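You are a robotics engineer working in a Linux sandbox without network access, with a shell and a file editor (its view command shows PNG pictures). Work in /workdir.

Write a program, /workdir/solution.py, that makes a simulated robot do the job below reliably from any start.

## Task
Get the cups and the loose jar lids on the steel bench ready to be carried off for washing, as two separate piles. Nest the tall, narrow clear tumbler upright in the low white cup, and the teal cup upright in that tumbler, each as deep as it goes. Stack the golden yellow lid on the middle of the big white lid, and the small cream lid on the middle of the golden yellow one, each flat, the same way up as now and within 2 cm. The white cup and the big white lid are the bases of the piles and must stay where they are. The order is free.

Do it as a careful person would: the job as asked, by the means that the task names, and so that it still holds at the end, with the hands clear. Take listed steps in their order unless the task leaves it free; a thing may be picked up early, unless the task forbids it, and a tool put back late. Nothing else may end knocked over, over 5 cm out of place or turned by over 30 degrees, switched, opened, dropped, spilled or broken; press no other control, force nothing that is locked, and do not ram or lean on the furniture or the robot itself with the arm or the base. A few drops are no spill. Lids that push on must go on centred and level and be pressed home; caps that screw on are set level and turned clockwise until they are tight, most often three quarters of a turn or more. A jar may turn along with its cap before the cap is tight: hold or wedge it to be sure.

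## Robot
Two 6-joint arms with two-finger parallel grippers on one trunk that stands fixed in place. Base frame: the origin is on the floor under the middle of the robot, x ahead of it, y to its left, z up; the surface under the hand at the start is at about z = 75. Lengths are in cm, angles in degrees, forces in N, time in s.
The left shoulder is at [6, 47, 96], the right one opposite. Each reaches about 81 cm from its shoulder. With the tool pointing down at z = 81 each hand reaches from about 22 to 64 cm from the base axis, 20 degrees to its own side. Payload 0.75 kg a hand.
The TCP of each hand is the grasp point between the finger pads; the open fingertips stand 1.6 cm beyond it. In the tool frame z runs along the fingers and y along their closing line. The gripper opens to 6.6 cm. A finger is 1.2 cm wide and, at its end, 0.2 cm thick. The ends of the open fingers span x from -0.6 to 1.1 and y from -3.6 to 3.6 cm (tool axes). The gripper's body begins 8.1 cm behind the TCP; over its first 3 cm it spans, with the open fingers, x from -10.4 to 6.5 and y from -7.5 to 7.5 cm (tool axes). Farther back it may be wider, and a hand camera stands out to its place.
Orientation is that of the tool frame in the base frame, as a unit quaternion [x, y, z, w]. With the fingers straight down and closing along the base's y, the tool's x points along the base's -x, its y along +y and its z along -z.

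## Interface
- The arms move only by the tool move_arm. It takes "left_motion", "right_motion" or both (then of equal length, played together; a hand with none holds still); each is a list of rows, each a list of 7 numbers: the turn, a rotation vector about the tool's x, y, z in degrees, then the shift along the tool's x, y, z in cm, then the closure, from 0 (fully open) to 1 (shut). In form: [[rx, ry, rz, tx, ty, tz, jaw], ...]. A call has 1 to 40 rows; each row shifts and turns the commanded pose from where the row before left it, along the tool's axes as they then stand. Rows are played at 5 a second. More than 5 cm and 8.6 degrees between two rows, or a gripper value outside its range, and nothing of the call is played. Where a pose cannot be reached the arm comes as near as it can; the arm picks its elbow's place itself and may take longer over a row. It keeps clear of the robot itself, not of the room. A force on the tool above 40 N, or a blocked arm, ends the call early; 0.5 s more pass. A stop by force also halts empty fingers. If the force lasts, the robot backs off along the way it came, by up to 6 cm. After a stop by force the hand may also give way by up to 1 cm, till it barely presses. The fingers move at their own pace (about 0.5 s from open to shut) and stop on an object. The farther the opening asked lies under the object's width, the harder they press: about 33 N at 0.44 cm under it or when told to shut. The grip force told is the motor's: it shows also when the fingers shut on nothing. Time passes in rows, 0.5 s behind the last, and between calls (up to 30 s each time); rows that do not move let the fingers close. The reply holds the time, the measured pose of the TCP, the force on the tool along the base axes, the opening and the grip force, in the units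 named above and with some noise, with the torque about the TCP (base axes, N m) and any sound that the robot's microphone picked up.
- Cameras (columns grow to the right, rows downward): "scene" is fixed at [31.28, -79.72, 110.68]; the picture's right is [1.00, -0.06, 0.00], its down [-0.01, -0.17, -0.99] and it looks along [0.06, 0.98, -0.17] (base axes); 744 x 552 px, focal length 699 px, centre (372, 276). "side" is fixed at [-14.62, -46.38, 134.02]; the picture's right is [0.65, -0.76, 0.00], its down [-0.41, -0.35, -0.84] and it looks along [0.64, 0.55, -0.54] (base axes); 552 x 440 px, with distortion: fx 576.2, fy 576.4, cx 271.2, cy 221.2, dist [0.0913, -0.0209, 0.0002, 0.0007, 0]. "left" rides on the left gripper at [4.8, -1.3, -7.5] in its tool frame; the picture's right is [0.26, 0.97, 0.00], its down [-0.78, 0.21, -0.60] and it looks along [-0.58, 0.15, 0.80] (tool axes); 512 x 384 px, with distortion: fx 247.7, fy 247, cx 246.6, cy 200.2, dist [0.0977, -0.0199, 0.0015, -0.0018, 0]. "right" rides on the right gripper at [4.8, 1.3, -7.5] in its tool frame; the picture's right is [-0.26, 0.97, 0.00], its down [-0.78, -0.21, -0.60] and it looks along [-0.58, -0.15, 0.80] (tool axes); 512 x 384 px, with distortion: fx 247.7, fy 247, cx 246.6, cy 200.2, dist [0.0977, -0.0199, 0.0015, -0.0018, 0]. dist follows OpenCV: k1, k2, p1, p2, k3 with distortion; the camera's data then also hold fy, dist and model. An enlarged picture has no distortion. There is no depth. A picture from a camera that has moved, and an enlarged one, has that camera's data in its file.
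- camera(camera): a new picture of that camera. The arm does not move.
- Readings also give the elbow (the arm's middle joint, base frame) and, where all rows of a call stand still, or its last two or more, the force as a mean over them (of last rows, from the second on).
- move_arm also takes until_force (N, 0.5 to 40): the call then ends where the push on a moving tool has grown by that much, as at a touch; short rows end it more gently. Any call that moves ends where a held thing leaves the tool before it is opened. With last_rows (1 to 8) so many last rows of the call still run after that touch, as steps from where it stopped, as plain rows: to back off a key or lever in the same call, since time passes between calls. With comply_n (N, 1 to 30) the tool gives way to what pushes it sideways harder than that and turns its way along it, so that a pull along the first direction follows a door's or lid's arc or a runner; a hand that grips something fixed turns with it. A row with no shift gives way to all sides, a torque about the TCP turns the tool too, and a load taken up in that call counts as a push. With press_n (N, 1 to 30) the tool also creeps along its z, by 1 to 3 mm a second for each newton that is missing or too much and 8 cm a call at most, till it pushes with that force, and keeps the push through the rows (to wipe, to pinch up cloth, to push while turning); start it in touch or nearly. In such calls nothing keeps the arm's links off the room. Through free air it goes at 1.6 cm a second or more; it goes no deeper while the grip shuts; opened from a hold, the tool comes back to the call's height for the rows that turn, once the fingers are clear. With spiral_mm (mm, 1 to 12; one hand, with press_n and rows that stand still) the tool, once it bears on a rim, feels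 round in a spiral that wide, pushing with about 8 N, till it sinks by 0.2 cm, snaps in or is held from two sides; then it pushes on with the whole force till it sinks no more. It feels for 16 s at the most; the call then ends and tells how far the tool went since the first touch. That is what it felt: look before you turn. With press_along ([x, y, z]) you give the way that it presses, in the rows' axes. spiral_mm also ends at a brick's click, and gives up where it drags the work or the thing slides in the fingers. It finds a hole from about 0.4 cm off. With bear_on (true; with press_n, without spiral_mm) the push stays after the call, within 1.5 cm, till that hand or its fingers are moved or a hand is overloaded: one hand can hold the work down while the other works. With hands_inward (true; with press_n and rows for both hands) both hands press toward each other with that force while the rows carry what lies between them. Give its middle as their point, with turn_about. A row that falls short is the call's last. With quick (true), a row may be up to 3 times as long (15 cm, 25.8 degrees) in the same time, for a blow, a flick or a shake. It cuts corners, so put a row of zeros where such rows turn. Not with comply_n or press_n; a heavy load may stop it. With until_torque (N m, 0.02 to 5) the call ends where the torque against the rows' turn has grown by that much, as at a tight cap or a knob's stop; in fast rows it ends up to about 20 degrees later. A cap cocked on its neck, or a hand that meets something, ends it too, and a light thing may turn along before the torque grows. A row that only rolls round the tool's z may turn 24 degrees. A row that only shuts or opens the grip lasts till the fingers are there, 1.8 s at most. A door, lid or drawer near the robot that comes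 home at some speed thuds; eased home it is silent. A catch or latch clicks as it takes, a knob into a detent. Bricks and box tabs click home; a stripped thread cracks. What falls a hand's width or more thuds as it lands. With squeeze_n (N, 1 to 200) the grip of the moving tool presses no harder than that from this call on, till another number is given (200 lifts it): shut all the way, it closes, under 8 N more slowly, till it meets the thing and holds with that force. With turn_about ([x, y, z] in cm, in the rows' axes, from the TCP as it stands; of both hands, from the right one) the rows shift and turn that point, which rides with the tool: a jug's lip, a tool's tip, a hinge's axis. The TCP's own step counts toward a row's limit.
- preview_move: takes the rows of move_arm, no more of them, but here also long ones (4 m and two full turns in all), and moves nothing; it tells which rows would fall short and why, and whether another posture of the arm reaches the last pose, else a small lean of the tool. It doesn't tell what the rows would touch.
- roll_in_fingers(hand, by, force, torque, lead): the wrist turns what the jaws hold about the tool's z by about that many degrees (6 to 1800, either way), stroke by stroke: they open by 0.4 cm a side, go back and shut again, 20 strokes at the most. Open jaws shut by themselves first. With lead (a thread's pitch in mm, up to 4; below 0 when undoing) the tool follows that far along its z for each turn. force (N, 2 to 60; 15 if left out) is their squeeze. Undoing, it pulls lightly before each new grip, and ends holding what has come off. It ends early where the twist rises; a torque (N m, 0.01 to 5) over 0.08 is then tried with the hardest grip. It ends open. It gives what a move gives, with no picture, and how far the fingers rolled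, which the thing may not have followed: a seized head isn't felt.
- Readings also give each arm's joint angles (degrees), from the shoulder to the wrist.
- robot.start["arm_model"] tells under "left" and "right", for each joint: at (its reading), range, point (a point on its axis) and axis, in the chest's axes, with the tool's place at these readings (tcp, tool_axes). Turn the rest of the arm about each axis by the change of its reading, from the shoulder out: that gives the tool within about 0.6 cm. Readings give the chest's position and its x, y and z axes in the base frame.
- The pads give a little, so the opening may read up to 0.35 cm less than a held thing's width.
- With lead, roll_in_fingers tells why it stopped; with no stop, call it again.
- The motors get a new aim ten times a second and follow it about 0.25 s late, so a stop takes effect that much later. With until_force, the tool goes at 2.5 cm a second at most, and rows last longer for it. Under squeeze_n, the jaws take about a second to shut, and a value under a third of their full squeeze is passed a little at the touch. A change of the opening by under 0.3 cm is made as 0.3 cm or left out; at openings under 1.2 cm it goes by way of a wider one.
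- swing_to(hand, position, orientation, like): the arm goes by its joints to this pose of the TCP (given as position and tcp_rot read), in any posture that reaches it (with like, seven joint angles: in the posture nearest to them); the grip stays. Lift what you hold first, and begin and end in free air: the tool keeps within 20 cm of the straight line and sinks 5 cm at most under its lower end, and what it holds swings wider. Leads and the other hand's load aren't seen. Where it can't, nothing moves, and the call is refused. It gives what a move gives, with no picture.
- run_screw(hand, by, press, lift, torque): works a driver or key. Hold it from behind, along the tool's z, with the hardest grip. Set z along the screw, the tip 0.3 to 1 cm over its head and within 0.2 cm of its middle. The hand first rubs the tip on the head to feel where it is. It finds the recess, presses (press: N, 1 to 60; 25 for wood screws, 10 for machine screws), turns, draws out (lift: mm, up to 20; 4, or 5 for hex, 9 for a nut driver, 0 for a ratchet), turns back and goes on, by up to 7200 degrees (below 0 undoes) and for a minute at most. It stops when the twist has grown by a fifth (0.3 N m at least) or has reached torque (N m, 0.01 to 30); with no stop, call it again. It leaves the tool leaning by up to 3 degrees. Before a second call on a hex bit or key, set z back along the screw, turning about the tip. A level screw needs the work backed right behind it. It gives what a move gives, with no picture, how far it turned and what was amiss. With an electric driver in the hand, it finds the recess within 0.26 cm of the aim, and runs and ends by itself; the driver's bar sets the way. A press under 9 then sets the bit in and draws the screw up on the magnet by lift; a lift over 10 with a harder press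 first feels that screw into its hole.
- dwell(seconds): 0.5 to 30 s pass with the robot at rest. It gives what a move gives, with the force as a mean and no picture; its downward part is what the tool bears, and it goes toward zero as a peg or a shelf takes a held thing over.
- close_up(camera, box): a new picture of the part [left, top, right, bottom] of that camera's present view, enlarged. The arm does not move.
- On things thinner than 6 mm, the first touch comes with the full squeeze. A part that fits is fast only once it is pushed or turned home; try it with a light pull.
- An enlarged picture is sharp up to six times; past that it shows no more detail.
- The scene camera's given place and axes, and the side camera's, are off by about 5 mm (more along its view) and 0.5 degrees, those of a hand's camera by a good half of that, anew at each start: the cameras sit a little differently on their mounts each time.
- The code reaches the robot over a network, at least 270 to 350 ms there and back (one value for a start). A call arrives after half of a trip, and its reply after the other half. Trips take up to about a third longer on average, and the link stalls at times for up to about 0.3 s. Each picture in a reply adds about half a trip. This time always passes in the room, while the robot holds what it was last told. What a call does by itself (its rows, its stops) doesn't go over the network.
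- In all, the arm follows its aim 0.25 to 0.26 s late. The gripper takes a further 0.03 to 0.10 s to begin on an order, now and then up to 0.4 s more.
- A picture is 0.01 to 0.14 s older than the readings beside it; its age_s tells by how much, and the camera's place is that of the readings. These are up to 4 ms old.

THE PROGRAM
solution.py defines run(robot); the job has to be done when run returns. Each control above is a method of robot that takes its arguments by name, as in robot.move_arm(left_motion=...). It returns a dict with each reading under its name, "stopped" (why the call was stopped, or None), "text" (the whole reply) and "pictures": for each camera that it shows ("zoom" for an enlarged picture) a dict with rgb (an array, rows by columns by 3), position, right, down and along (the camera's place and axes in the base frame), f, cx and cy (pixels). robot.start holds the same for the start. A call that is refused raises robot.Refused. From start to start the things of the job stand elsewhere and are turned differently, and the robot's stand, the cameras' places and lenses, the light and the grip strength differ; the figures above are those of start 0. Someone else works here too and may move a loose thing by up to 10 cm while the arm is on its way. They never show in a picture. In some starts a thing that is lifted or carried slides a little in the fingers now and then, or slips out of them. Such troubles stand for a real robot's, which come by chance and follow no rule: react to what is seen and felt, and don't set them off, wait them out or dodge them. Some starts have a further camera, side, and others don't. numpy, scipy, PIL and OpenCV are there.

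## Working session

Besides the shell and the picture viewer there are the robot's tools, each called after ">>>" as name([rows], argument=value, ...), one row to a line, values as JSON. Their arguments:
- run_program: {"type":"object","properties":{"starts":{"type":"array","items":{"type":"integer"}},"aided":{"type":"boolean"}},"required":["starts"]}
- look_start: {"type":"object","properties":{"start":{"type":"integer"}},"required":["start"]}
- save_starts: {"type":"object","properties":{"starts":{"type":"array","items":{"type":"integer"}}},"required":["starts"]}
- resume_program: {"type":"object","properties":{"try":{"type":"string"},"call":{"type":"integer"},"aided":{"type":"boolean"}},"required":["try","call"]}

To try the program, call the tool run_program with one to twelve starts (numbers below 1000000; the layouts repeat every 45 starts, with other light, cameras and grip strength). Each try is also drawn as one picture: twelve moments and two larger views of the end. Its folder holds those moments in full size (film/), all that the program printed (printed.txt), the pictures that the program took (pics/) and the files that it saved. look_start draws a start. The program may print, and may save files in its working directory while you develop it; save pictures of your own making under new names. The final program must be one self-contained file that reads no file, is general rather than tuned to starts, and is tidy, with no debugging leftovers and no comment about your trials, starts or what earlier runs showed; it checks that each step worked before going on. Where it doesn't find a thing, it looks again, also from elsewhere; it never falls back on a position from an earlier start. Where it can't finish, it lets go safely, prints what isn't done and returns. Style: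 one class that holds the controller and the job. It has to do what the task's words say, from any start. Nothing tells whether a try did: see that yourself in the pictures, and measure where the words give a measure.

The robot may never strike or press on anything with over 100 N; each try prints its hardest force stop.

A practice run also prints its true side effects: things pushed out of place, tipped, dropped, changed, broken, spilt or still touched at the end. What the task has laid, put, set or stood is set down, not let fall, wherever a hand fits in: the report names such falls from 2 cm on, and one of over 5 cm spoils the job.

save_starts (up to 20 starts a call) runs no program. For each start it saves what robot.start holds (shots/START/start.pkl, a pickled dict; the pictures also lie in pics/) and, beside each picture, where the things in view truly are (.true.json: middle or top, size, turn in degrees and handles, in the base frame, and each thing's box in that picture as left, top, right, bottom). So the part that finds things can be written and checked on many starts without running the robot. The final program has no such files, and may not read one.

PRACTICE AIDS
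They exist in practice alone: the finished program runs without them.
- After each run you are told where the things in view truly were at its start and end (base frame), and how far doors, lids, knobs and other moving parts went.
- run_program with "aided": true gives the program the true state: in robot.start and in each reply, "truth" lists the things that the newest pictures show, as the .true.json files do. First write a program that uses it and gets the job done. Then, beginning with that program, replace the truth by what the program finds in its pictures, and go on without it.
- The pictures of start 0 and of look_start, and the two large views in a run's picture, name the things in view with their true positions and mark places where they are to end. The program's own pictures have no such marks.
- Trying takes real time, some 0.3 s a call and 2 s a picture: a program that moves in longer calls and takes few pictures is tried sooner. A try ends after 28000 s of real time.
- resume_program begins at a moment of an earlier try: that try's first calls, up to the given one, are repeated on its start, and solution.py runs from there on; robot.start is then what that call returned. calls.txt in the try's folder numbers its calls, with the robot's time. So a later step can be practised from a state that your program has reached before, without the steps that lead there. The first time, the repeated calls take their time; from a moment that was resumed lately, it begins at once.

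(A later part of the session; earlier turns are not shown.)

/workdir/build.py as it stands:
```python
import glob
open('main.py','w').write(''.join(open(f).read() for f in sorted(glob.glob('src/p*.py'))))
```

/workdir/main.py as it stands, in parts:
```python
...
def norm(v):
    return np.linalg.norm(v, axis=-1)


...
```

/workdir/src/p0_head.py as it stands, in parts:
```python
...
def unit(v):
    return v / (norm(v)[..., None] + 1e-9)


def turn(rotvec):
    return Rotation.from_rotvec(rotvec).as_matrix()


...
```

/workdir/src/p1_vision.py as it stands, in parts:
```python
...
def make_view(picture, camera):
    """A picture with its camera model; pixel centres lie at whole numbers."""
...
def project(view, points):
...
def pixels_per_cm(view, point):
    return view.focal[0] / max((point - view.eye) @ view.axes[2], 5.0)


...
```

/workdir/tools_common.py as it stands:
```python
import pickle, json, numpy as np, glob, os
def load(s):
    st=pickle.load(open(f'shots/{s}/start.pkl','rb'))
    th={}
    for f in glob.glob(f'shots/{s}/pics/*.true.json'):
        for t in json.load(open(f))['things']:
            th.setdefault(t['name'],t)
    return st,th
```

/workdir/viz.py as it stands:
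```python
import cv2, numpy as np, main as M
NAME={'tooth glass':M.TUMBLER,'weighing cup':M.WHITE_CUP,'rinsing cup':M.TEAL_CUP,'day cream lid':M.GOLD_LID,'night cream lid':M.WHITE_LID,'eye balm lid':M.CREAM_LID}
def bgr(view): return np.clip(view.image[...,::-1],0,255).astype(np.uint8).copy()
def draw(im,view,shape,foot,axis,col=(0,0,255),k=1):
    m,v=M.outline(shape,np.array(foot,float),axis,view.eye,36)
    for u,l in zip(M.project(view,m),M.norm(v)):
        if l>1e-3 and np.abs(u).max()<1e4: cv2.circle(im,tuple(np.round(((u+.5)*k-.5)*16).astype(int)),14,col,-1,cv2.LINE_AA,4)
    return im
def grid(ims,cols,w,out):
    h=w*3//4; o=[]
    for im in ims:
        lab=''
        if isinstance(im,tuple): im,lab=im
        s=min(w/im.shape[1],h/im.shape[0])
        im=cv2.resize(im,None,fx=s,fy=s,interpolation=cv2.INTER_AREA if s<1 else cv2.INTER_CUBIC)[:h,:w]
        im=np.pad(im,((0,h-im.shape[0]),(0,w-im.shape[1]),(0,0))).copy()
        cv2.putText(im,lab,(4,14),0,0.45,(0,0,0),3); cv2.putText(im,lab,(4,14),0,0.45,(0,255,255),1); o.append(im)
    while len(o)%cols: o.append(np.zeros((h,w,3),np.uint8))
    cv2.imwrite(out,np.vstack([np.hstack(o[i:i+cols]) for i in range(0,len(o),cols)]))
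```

>>> run_program(starts=[0,3])

```text
start 0: the program ran to its end; ended at 164 s after 104 calls; force stops 0; side effects: none; picture: runs/005_start0/film.png
truly, at the start (base frame, cm): tooth glass middle [50.1, -22.7, 80.3], turned -96.0 degrees; weighing cup middle [36.0, -15.4, 78.0], turned 20.0 degrees; rinsing cup middle [58.1, -7.3, 79.3], turned 14.0 degrees; day cream lid middle [44.0, 0.0, 75.6], turned 90.0 degrees; night cream lid middle [32.0, 2.0, 75.6], turned 90.0 degrees; eye balm lid middle [40.0, 10.0, 75.6], turned 90.0 degrees; shoe polisher switch middle [48.5, 23.0, 85.0], slid to 0.0 (shut 0.0, open 2.2); polishing brush middle [58.0, 4.3, 87.0], turned to -0.0 degrees (shut 0.0, open 360.0); shoe dryer middle [48.5, -42.0, 87.5], turned -90.0 degrees; shoe polisher middle [58.0, 19.0, 85.0], turned -90.0 degrees
truly, at the end (base frame, cm): tooth glass middle [50.1, -22.7, 80.3], turned -96.0 degrees; weighing cup middle [36.0, -15.4, 78.0], turned 20.0 degrees; rinsing cup middle [58.1, -7.3, 79.3], turned 14.0 degrees; day cream lid middle [44.0, 0.0, 75.6], turned 90.0 degrees; night cream lid middle [32.0, 2.0, 75.6], turned 90.0 degrees; eye balm lid middle [40.0, 10.0, 75.6], turned 90.0 degrees; dehumidifier switch middle [51.5, 55.0, 108.0], slid to 0.0 (shut 0.0, open 2.0); left ankle boot middle [32.0, 52.0, 84.3], turned 90.0 degrees; shoe polisher switch middle [48.5, 23.0, 85.0], slid to 0.0 (shut 0.0, open 2.2); shoe dryer middle [48.5, -42.0, 87.5], turned -90.0 degrees; shoe polisher middle [58.0, 19.0, 85.0], turned -90.0 degrees
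truly, parts that move: shoe polisher switch slides from 0 (shut) to 22 (open) mm: 0 at the start, 0 to 0 on the way, 0 at the end; polishing brush turns from 0 (shut) to 360 (open) degrees: -0 at the start, -0 to -0 on the way, -0 at the end; dehumidifier switch slides from 0 (shut) to 20 (open) mm: 0 at the start, 0 to 0 on the way, 0 at the end

start 3: the program ran to its end; ended at 151 s after 93 calls; force stops 0; side effects: none; picture: runs/005_start3/film.png
truly, at the start (base frame, cm): tooth glass middle [51.8, -20.0, 80.3], turned -91.0 degrees; weighing cup middle [30.3, -17.3, 78.0], turned -22.0 degrees; rinsing cup middle [44.2, -10.6, 79.3], turned 171.0 degrees; day cream lid middle [44.0, 0.0, 75.6], turned 90.0 degrees; night cream lid middle [32.0, 2.0, 75.6], turned 90.0 degrees; eye balm lid middle [40.0, 10.0, 75.6], turned 90.0 degrees; shoe polisher switch middle [48.5, 23.0, 85.0], slid to 0.0 (shut 0.0, open 2.2); polishing brush middle [58.0, 4.3, 87.0], turned to -0.0 degrees (shut 0.0, open 360.0); shoe dryer middle [48.5, -42.0, 87.5], turned -90.0 degrees; shoe polisher middle [58.0, 19.0, 85.0], turned -90.0 degrees; shoe dryer start button middle [59.7, -52.0, 89.0], slid to -0.0 (shut 0.0, open 0.3)
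truly, at the end (base frame, cm): tooth glass middle [51.8, -20.0, 80.3], turned -91.0 degrees; weighing cup middle [30.3, -17.3, 78.0], turned -22.0 degrees; rinsing cup middle [44.2, -10.6, 79.3], turned 171.0 degrees; day cream lid middle [44.0, 0.0, 75.6], turned 90.0 degrees; night cream lid middle [32.0, 2.0, 75.6], turned 90.0 degrees; eye balm lid middle [40.0, 10.0, 75.6], turned 90.0 degrees; left ankle boot middle [32.0, 52.0, 84.3], turned 90.0 degrees; shoe polisher switch middle [48.5, 23.0, 85.0], slid to 0.0 (shut 0.0, open 2.2); shoe dryer middle [48.5, -42.0, 87.5], turned -90.0 degrees; shoe polisher middle [58.0, 19.0, 85.0], turned -90.0 degrees
truly, parts that move: shoe polisher switch slides from 0 (shut) to 22 (open) mm: 0 at the start, 0 to 0 on the way, 0 at the end; polishing brush turns from 0 (shut) to 360 (open) degrees: -0 at the start, -0 to -0 on the way, -0 at the end; shoe dryer start button slides from 0 (shut) to 3 (open) mm: -0 at the start, -0 to -0 on the way, -0 at the end
```

```bash
cd /workdir; cat > t_grip.py <<'E'
import pickle
from viz import *
from scipy.spatial.transform import Rotation as Rot
L=pickle.load(open('runs/005_start0/log.pkl','rb')); ims=[]
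for e in L['log']:
    v=M.make_view(e['pic'],'s'); im=np.clip((bgr(v)/255.)**.55*255,0,255).astype(np.uint8); p=np.array(e['last']['right_position']); R=Rot.from_quat(e['last']['right_tcp_rot']).as_matrix()
    ax=0 if abs(R[0,0])>.7 else 1; big=M.pixels_per_cm(v,p)>40
    for a in np.arange(-12,13,1 if big else 2):
        for z in np.arange(-24,3,1 if big else 2):
            u=M.project(v,p+R[:,ax]*a+R[:,2]*z); cv2.circle(im,tuple(np.round(u).astype(int)),3 if a==0 and z==0 else 1,(0,255,0) if a==0 or z%10==0 else (0,0,255),-1)
    ims.append((im,'xy'[ax]+str(np.round(R[:,ax],1))+' w'+str(e['last']['right_width'])))
grid(ims[:5]+ims[6:],3,660,'view/a.png')
E
python3 t_grip.py
```

```text
(no output)
```

View /workdir/view/a.png

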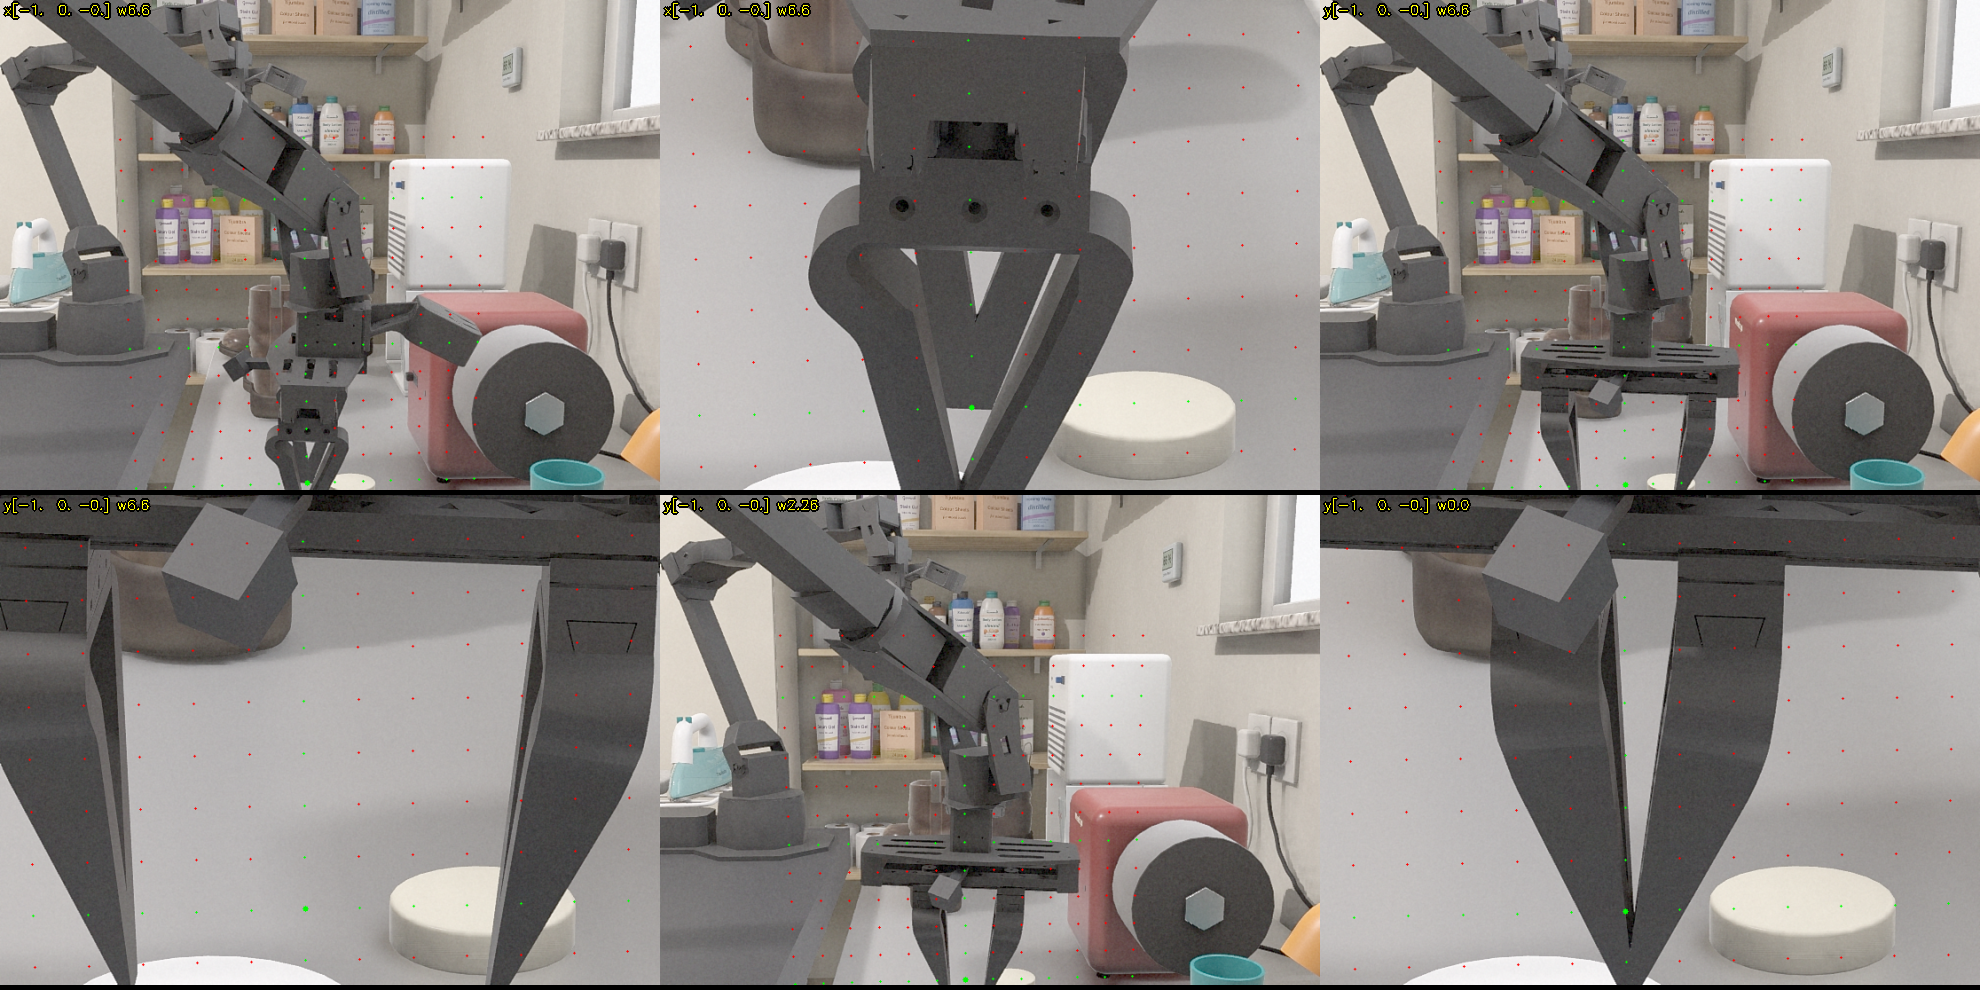

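```bash
cd /workdir; cat > t_fric.py <<'E'
import pickle, numpy as np, cv2, main as M
from scipy.spatial.transform import Rotation as Rot
np.set_printoptions(precision=2,suppress=True,linewidth=200)
J=[0,1,3,4,5,6]
def fk(m,q):
    R=np.eye(3); t=np.zeros(3)
    for j,a in zip(J,q):
        S=M.turn(M.unit(np.array(m['axis'][j]))*np.radians(a-m['at'][j])); c=np.array(m['point'][j])
        t=t+R@(c-S@c); R=R@S
    return R@np.array(m['tcp'])+t+[0,0,96],R@np.array(m['tool_axes']).T
def ik(m,p,R,q):
    q=q.copy()
    def e(q):
        a,B=fk(m,q); return np.r_[p-a,Rot.from_matrix(R@B.T).as_rotvec()*20]
    for i in range(5):
        e0=e(q); Jm=np.array([(e0-e(q+d*.01))/.01 for d in np.eye(6)]).T; q+=np.linalg.solve(Jm,e0)
    return q
im=np.full((4*240,6*300,3),255,np.uint8); row=0
for run in ('runs/005_start0','runs/005_start3'):
    L=pickle.load(open(run+'/log.pkl','rb')); rec=pickle.load(open(run+'/rec.pkl','rb'))
    for h in ('right','left'):
        m=L['start']['arm_model'][h]; D=[]
        for hh,(p,R),l in rec:
            if hh!=h: continue
            q=np.array(l[h+'_joint angles'])[J]; qc=ik(m,p,R,q); D.append((q,qc))
        q=np.array([d[0] for d in D]); qc=np.array([d[1] for d in D]); dq=np.diff(q,axis=0); lag=(qc-q)[1:]
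        print(run,h)
        for j in range(6):
            up=dq[:,j]>.5; dn=dq[:,j]<-.5
            print('  j',j,'up %.2f+-%.2f  down %.2f+-%.2f'%(lag[up,j].mean(),lag[up,j].std(),lag[dn,j].mean(),lag[dn,j].std()))
            ox,oy=j*300+150,row*240+120
            cv2.line(im,(ox-140,oy),(ox+140,oy),(180,180,180)); cv2.line(im,(ox,oy-110),(ox,oy+110),(180,180,180))
            for k in (-1,1): cv2.line(im,(ox-140,oy+k*60),(ox+140,oy+k*60),(220,220,220))
            for i,(a,b) in enumerate(zip(dq[:,j],lag[:,j])):
                g=min(2,max(0,(len(dq)-2-i)//15)); cv2.circle(im,(int(ox+np.arcsinh(a*2)*30),int(oy-b*60)),3,[(255,0,0),(0,160,0),(0,0,255)][g],-1)
        row+=1
cv2.imwrite('view/a.png',im)
E
python3 t_fric.py
```

```text
runs/005_start0 right
  j 0 up 0.25+-0.11  down -0.17+-0.10
  j 1 up 0.38+-0.19  down -1.47+-0.38
  j 2 up 0.49+-0.23  down -0.39+-0.27
  j 3 up 0.21+-0.17  down -0.18+-0.24
  j 4 up 0.23+-0.18  down -0.41+-0.27
  j 5 up 0.45+-0.29  down 0.02+-0.23
runs/005_start0 left
  j 0 up 0.21+-0.10  down 0.09+-0.28
  j 1 up 1.04+-0.17  down -0.82+-0.44
  j 2 up 0.05+-0.20  down -1.05+-0.15
  j 3 up -0.21+-0.13  down -0.46+-0.29
  j 4 up 0.48+-0.22  down -0.16+-0.24
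  j 5 up 0.54+-0.40  down 0.04+-0.25
runs/005_start3 right
  j 0 up 0.21+-0.11  down -0.11+-0.18
  j 1 up 0.73+-0.24  down -1.20+-0.41
  j 2 up 0.24+-0.28  down -0.62+-0.25
  j 3 up 0.36+-0.19  down 0.03+-0.23
  j 4 up 0.25+-0.27  down -0.30+-0.24
  j 5 up 0.27+-0.27  down -0.10+-0.25
runs/005_start3 left
  j 0 up 0.16+-0.16  down 0.03+-0.30
  j 1 up 0.97+-0.22  down -0.80+-0.43
  j 2 up 0.17+-0.26  down -0.85+-0.30
  j 3 up -0.10+-0.22  down -0.37+-0.23
  j 4 up 0.36+-0.17  down -0.26+-0.23
  j 5 up 0.34+-0.35  down -0.04+-0.35
```

View /workdir/view/a.png

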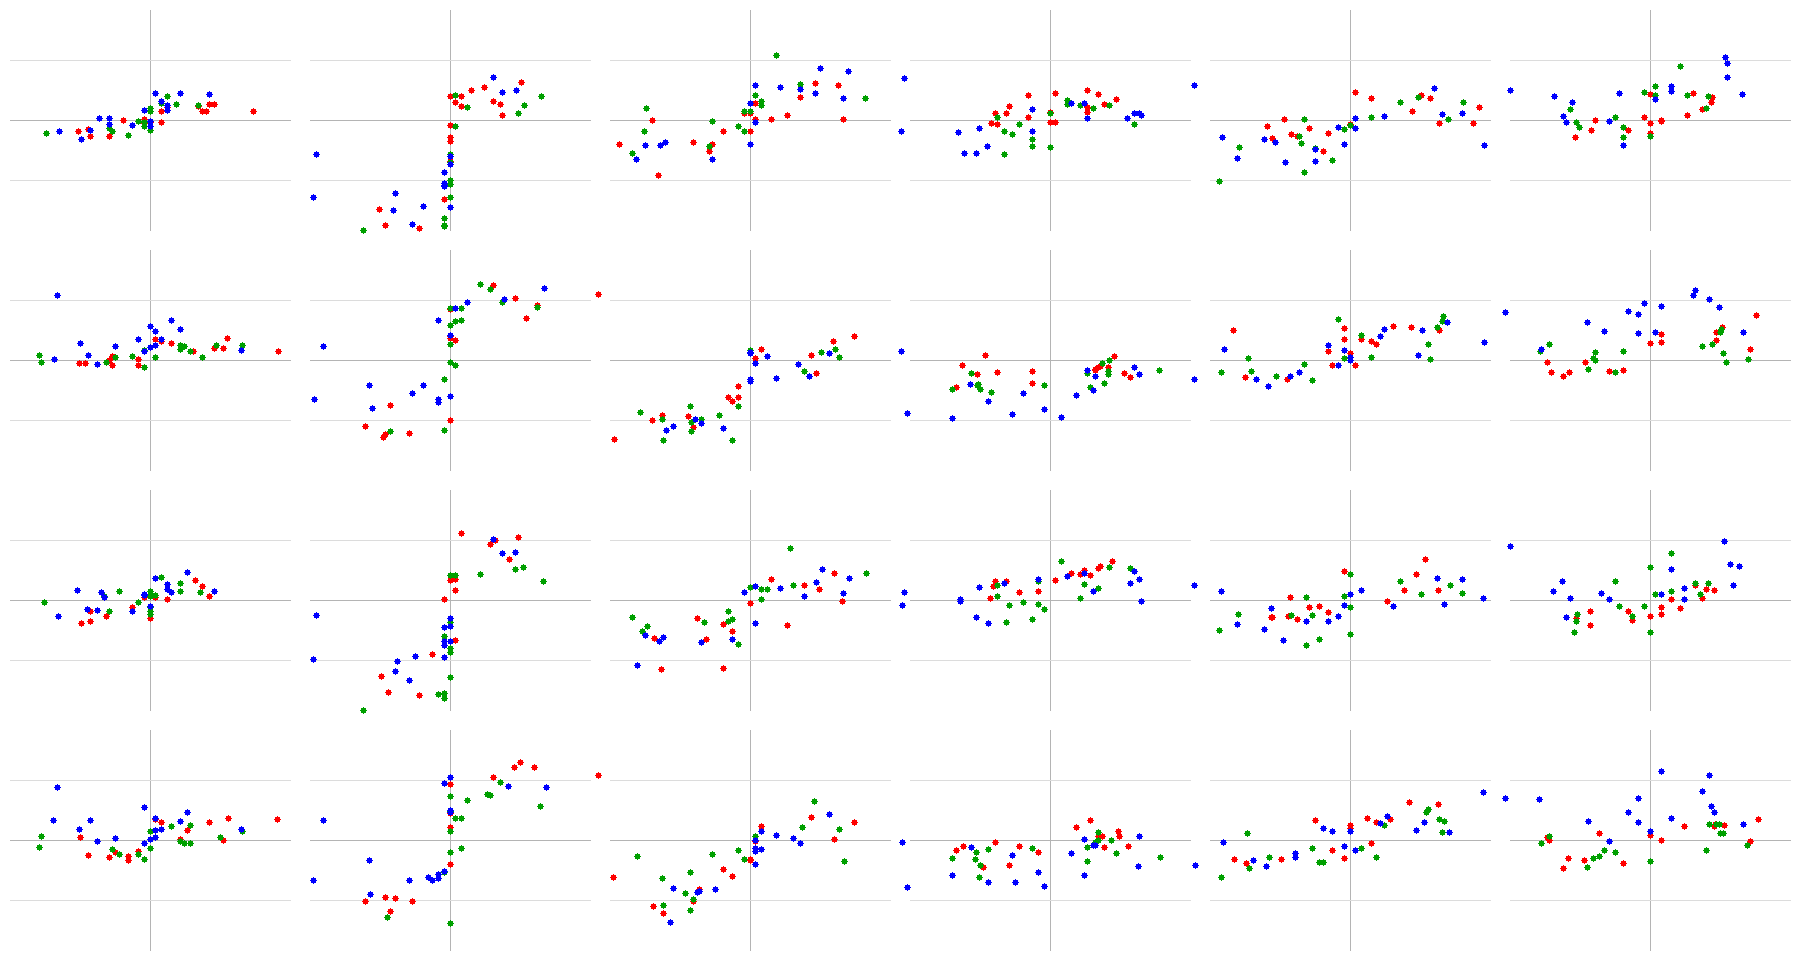

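```bash
cd /workdir; cat > t_obs.py <<'E'
from tools_common import *
from viz import *
import itertools
def box(im,v,lo,hi,col):
    C=np.array(list(itertools.product(*zip(lo,hi))),float)
    for a,b in itertools.combinations(C,2):
        if (a!=b).sum()==1:
            u=M.project(v,a+(b-a)*np.linspace(0,1,8)[:,None]); cv2.polylines(im,[np.round(u).astype(np.int32)],False,col,1,cv2.LINE_AA)
ims=[]
for s,c in [(0,'scene'),(7,'scene'),(2,'side'),(4,'scene'),(19,'scene'),(3,'side'),(12,'scene'),(1,'side'),(15,'side')]:
    st,th=load(s); v=M.make_view(st['pictures'][c],c); im=bgr(v); o=np.array(th['day cream lid']['centre'])-[44,0,75.6]
    box(im,v,o+[49,9,75],o+[67,29,95],(0,255,0))
    for y in (0.3,8):
        a=np.linspace(0,6.3,40); cv2.polylines(im,[np.round(M.project(v,o+np.c_[58+7.5*np.cos(a),y+0*a,87+7.5*np.sin(a)])).astype(np.int32)],False,(0,255,255),1,cv2.LINE_AA)
    box(im,v,o+[60,-56,75],o+[67,-28,100],(0,255,0)); box(im,v,o+[30,-56,75],o+[60,-28,76.2],(255,255,0))
    for y in (-42-6,-42+6): box(im,v,o+[50,y-2.2,91],o+[60,y+2.2,98],(255,0,255))
    box(im,v,o+[71,-60,75],o+[71.1,40,110],(0,0,255)); box(im,v,o+[24,-60,75],o+[24.1,40,75.1],(0,0,255))
    ims.append((im,f'{s}{c}'))
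grid(ims,3,660,'view/a.png')
E
python3 t_obs.py
```

```text
(no output)
```

View /workdir/view/a.png

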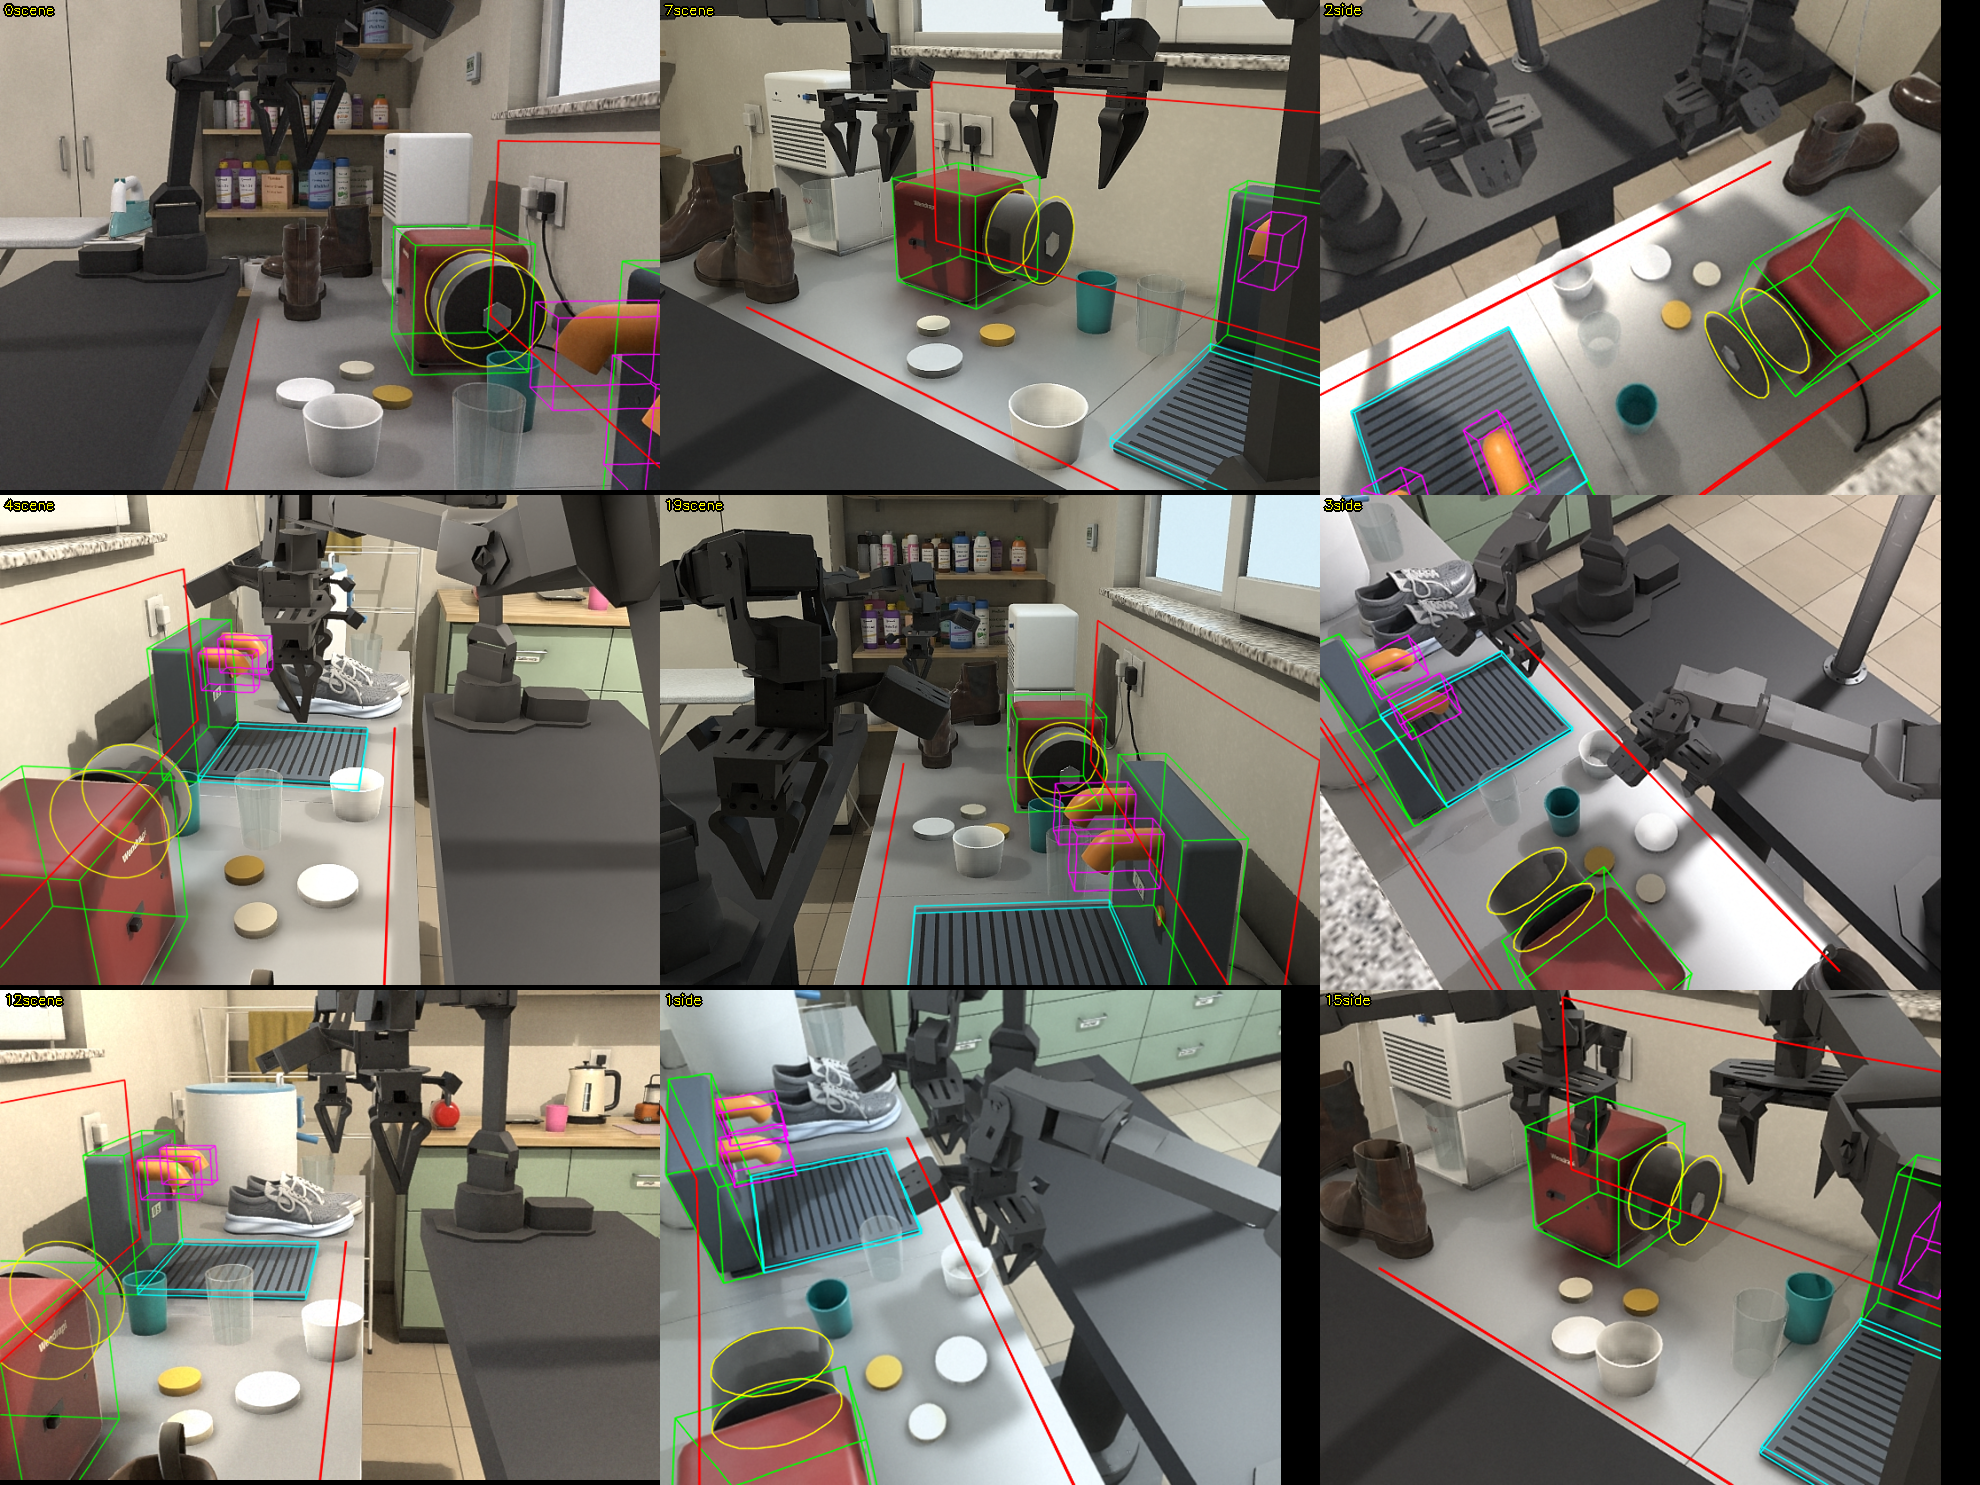

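```bash
cd /workdir; cat > src/p2_arm.py <<'E'


# -------------------------------------------------------------------- arms

HANDS = ("right", "left")
OPENING = 6.6
LINK_TO_TOOL = np.array([[0.0, 0, 1], [0, 1, 0], [-1, 0, 0]])
DEAD_BAND = np.radians([0.2, 1.1, 0.5, 0.2, 0.3, 0.25])   # how far each joint trails, by friction


def about(axis, angle):
    return turn(np.asarray(angle)[..., None] * np.eye(3)[axis])


def tool_axes(heading, tilt, lean=0.0):
    """Fingers down, swung forward by `tilt` and sideways by `lean`, facing `heading` (degrees)."""
    heading, tilt, lean = np.radians(heading), np.radians(tilt), np.radians(lean)
    return about(2, heading) @ about(0, lean) @ about(1, np.pi / 2 - tilt) @ LINK_TO_TOOL


def forward(arm, q):
    """Tool place and axes, elbow and wrist for joint angles q (radians; may hold many sets)."""
    base = about(2, q[..., 0])
    elbow = arm.shoulder + arm.upper * (base @ about(1, q[..., 1]))[..., 0]
    link = base @ about(1, q[..., 1] + q[..., 2])
    wrist = elbow + arm.fore * link[..., 0]
    axes = link @ about(0, q[..., 3]) @ about(1, q[..., 4]) @ about(0, q[..., 5]) @ LINK_TO_TOOL
    return wrist + arm.tool * axes[..., 2], axes, elbow, wrist


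def inverse(arm, place, axes):
    """Joint angles for a tool pose, elbow up; out of reach, the elbow comes out straight."""
    d = place - arm.tool * axes[..., 2] - arm.shoulder
    bend = np.arccos(np.clip((norm(d) ** 2 - arm.upper ** 2 - arm.fore ** 2) / (2 * arm.upper * arm.fore), -1, 1))
    heading = np.arctan2(d[..., 1], d[..., 0])
    pitch = (-np.arctan2(d[..., 2], norm(d[..., :2]))
             - np.arctan2(arm.fore * np.sin(bend), arm.upper + arm.fore * np.cos(bend)))
    w = np.swapaxes(about(2, heading) @ about(1, pitch + bend), -1, -2) @ axes @ LINK_TO_TOOL.T
    return np.stack([heading, pitch, bend, np.arctan2(w[..., 1, 0], -w[..., 2, 0]),
                     np.arccos(np.clip(w[..., 0, 0], -1, 1)), np.arctan2(w[..., 0, 1], w[..., 0, 2])], -1)


def read_pose(reply, hand):
    return np.array(reply[hand + "_position"], float), Rotation.from_quat(reply[hand + "_tcp_rot"]).as_matrix()


def make_arm(start, hand):
    model = start["arm_model"][hand]
    point = np.array(model["point"], float)
    place, axes = read_pose(start, hand)
    camera = make_view(start["pictures"][hand], hand)
    arm = SimpleNamespace(
        hand=hand, side=1 if hand == "left" else -1,
        shoulder=point[1] + start["chest position"],
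        upper=norm(point[3] - point[1]), fore=norm(point[5] - point[3]), tool=norm(model["tcp"] - point[5]),
        eye=axes.T @ (camera.eye - place), eye_axes=camera.axes @ axes,
        error=np.zeros(12),           # joint offsets, then the camera's shift and turn on its mount
        sag=np.zeros(6), band=DEAD_BAND.copy(),
        command=(place, axes), opening=OPENING, held=None)
    arm.read = inverse(arm, place, axes)
    return arm


def line(start, end, step=3.0, degrees=6.0):
    """Poses from just after `start` to `end`, evenly along a straight line."""
    swing = Rotation.from_matrix(end[1] @ start[1].T).as_rotvec()
    count = max(1, int(np.ceil(max(norm(end[0] - start[0]) / step, np.degrees(norm(swing)) / degrees))))
    share = np.arange(1, count + 1)[:, None] / count
    return start[0] + share * (end[0] - start[0]), turn(share * swing) @ start[1]


def rows_between(start, end, closure):
    """The rows of move_arm that lead from one commanded pose to the next."""
    rows, (place, axes) = [], start
    for to_place, to_axes in zip(*line(start, end, 4.9, 8.5)):
        swing = Rotation.from_matrix(axes.T @ to_axes).as_rotvec(degrees=True)
        rows.append([*map(float, swing), *map(float, axes.T @ (to_place - place)), float(closure)])
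        place, axes = to_place, to_axes
    return rows
E
python3 build.py
cat > solution.py <<'E'
import sys; sys.path.insert(0,'/workdir')
import pickle
from main import *
def run(robot):
    arms={h:make_arm(robot.start,h) for h in HANDS}; rec=[]; pics=[]
    def note(r):
        for a in arms.values(): a.read=inverse(a,*read_pose(r,a.hand))
    def swing(a,p,R):
        q=inverse(a,p,R)
        r=robot.swing_to(hand=a.hand,position=[float(v) for v in p],orientation=[float(v) for v in Rotation.from_matrix(R).as_quat()],like=robot.start[a.hand+'_joint angles'])
        note(r); a.command=(p,R); rec.append(('swing',a.hand,q,a.read,r['t'],r[a.hand+'_joint angles'],r['text']))
    def drive(a,path,tag,hold=2):
        q0=a.read; rows=[]; lag=np.zeros(6); prev=q0
        for q in path:
            d=q-prev; lag=np.where(np.abs(d)>2e-4,np.sign(d),lag); prev=q
            nxt=forward(a,q+a.sag+lag*a.band)[:2]; rows+=rows_between(a.command,nxt,0); a.command=nxt
        rows+=[[0.]*7]*hold
        nxt=forward(a,q+a.sag)[:2]; rows+=rows_between(a.command,nxt,0); a.command=nxt
        for i in range(0,len(rows),40): r=robot.move_arm(**{a.hand+'_motion':rows[i:i+40]})
        note(r); rec.append((tag,a.hand,q0,q,a.read,lag,len(path),r[a.hand+'_contact_force'],r['stopped']))
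    def go(a,p,R,tag,step=3,hold=2):
        drive(a,inverse(a,*line(forward(a,a.read)[:2],(np.array(p,float),R),step,step*2)),tag,hold)
    def snap(*cs):
        for c in cs:
            r=robot.camera(camera=c); pics.append((c,r['pictures'][c],r.get('truth')))
    for a in arms.values():
        p=forward(a,a.read)[0]
        if p[2]<108: go(a,[p[0],p[1],110],forward(a,a.read)[1],'up')
        swing(a,np.array([27,a.side*20,110.]),tool_axes(-a.side*30,0))
    snap('right','left','scene',*(['side'] if 'side' in robot.start['pictures'] else []))
    rng=np.random.default_rng(2)
    for a in arms.values():
        s=a.side
        for p,az,t in [([36,s*14,99],45,22),([31,s*14,100],-5,0),([42,s*12,103],75,0)]:
            go(a,p,tool_axes(-s*az,t),'big',4); snap(a.hand)
            if robot.start['pictures']['scene']['position'][0]<20:
              for i in range(3):
                k=rng.choice([1,3]); P=np.array(p)+rng.uniform(-k,k,3); R=tool_axes(-s*az+rng.uniform(-k,k),t+rng.uniform(-k,k))
                go(a,P,R,'small',1.0); go(a,P,R,'again',1.0)
        go(a,[27,s*20,110.],tool_axes(-s*30,0),'big',4)
    pickle.dump(dict(start=robot.start,rec=rec,pics=pics),open('log.pkl','wb'))
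E
```

```text
(no output)
```

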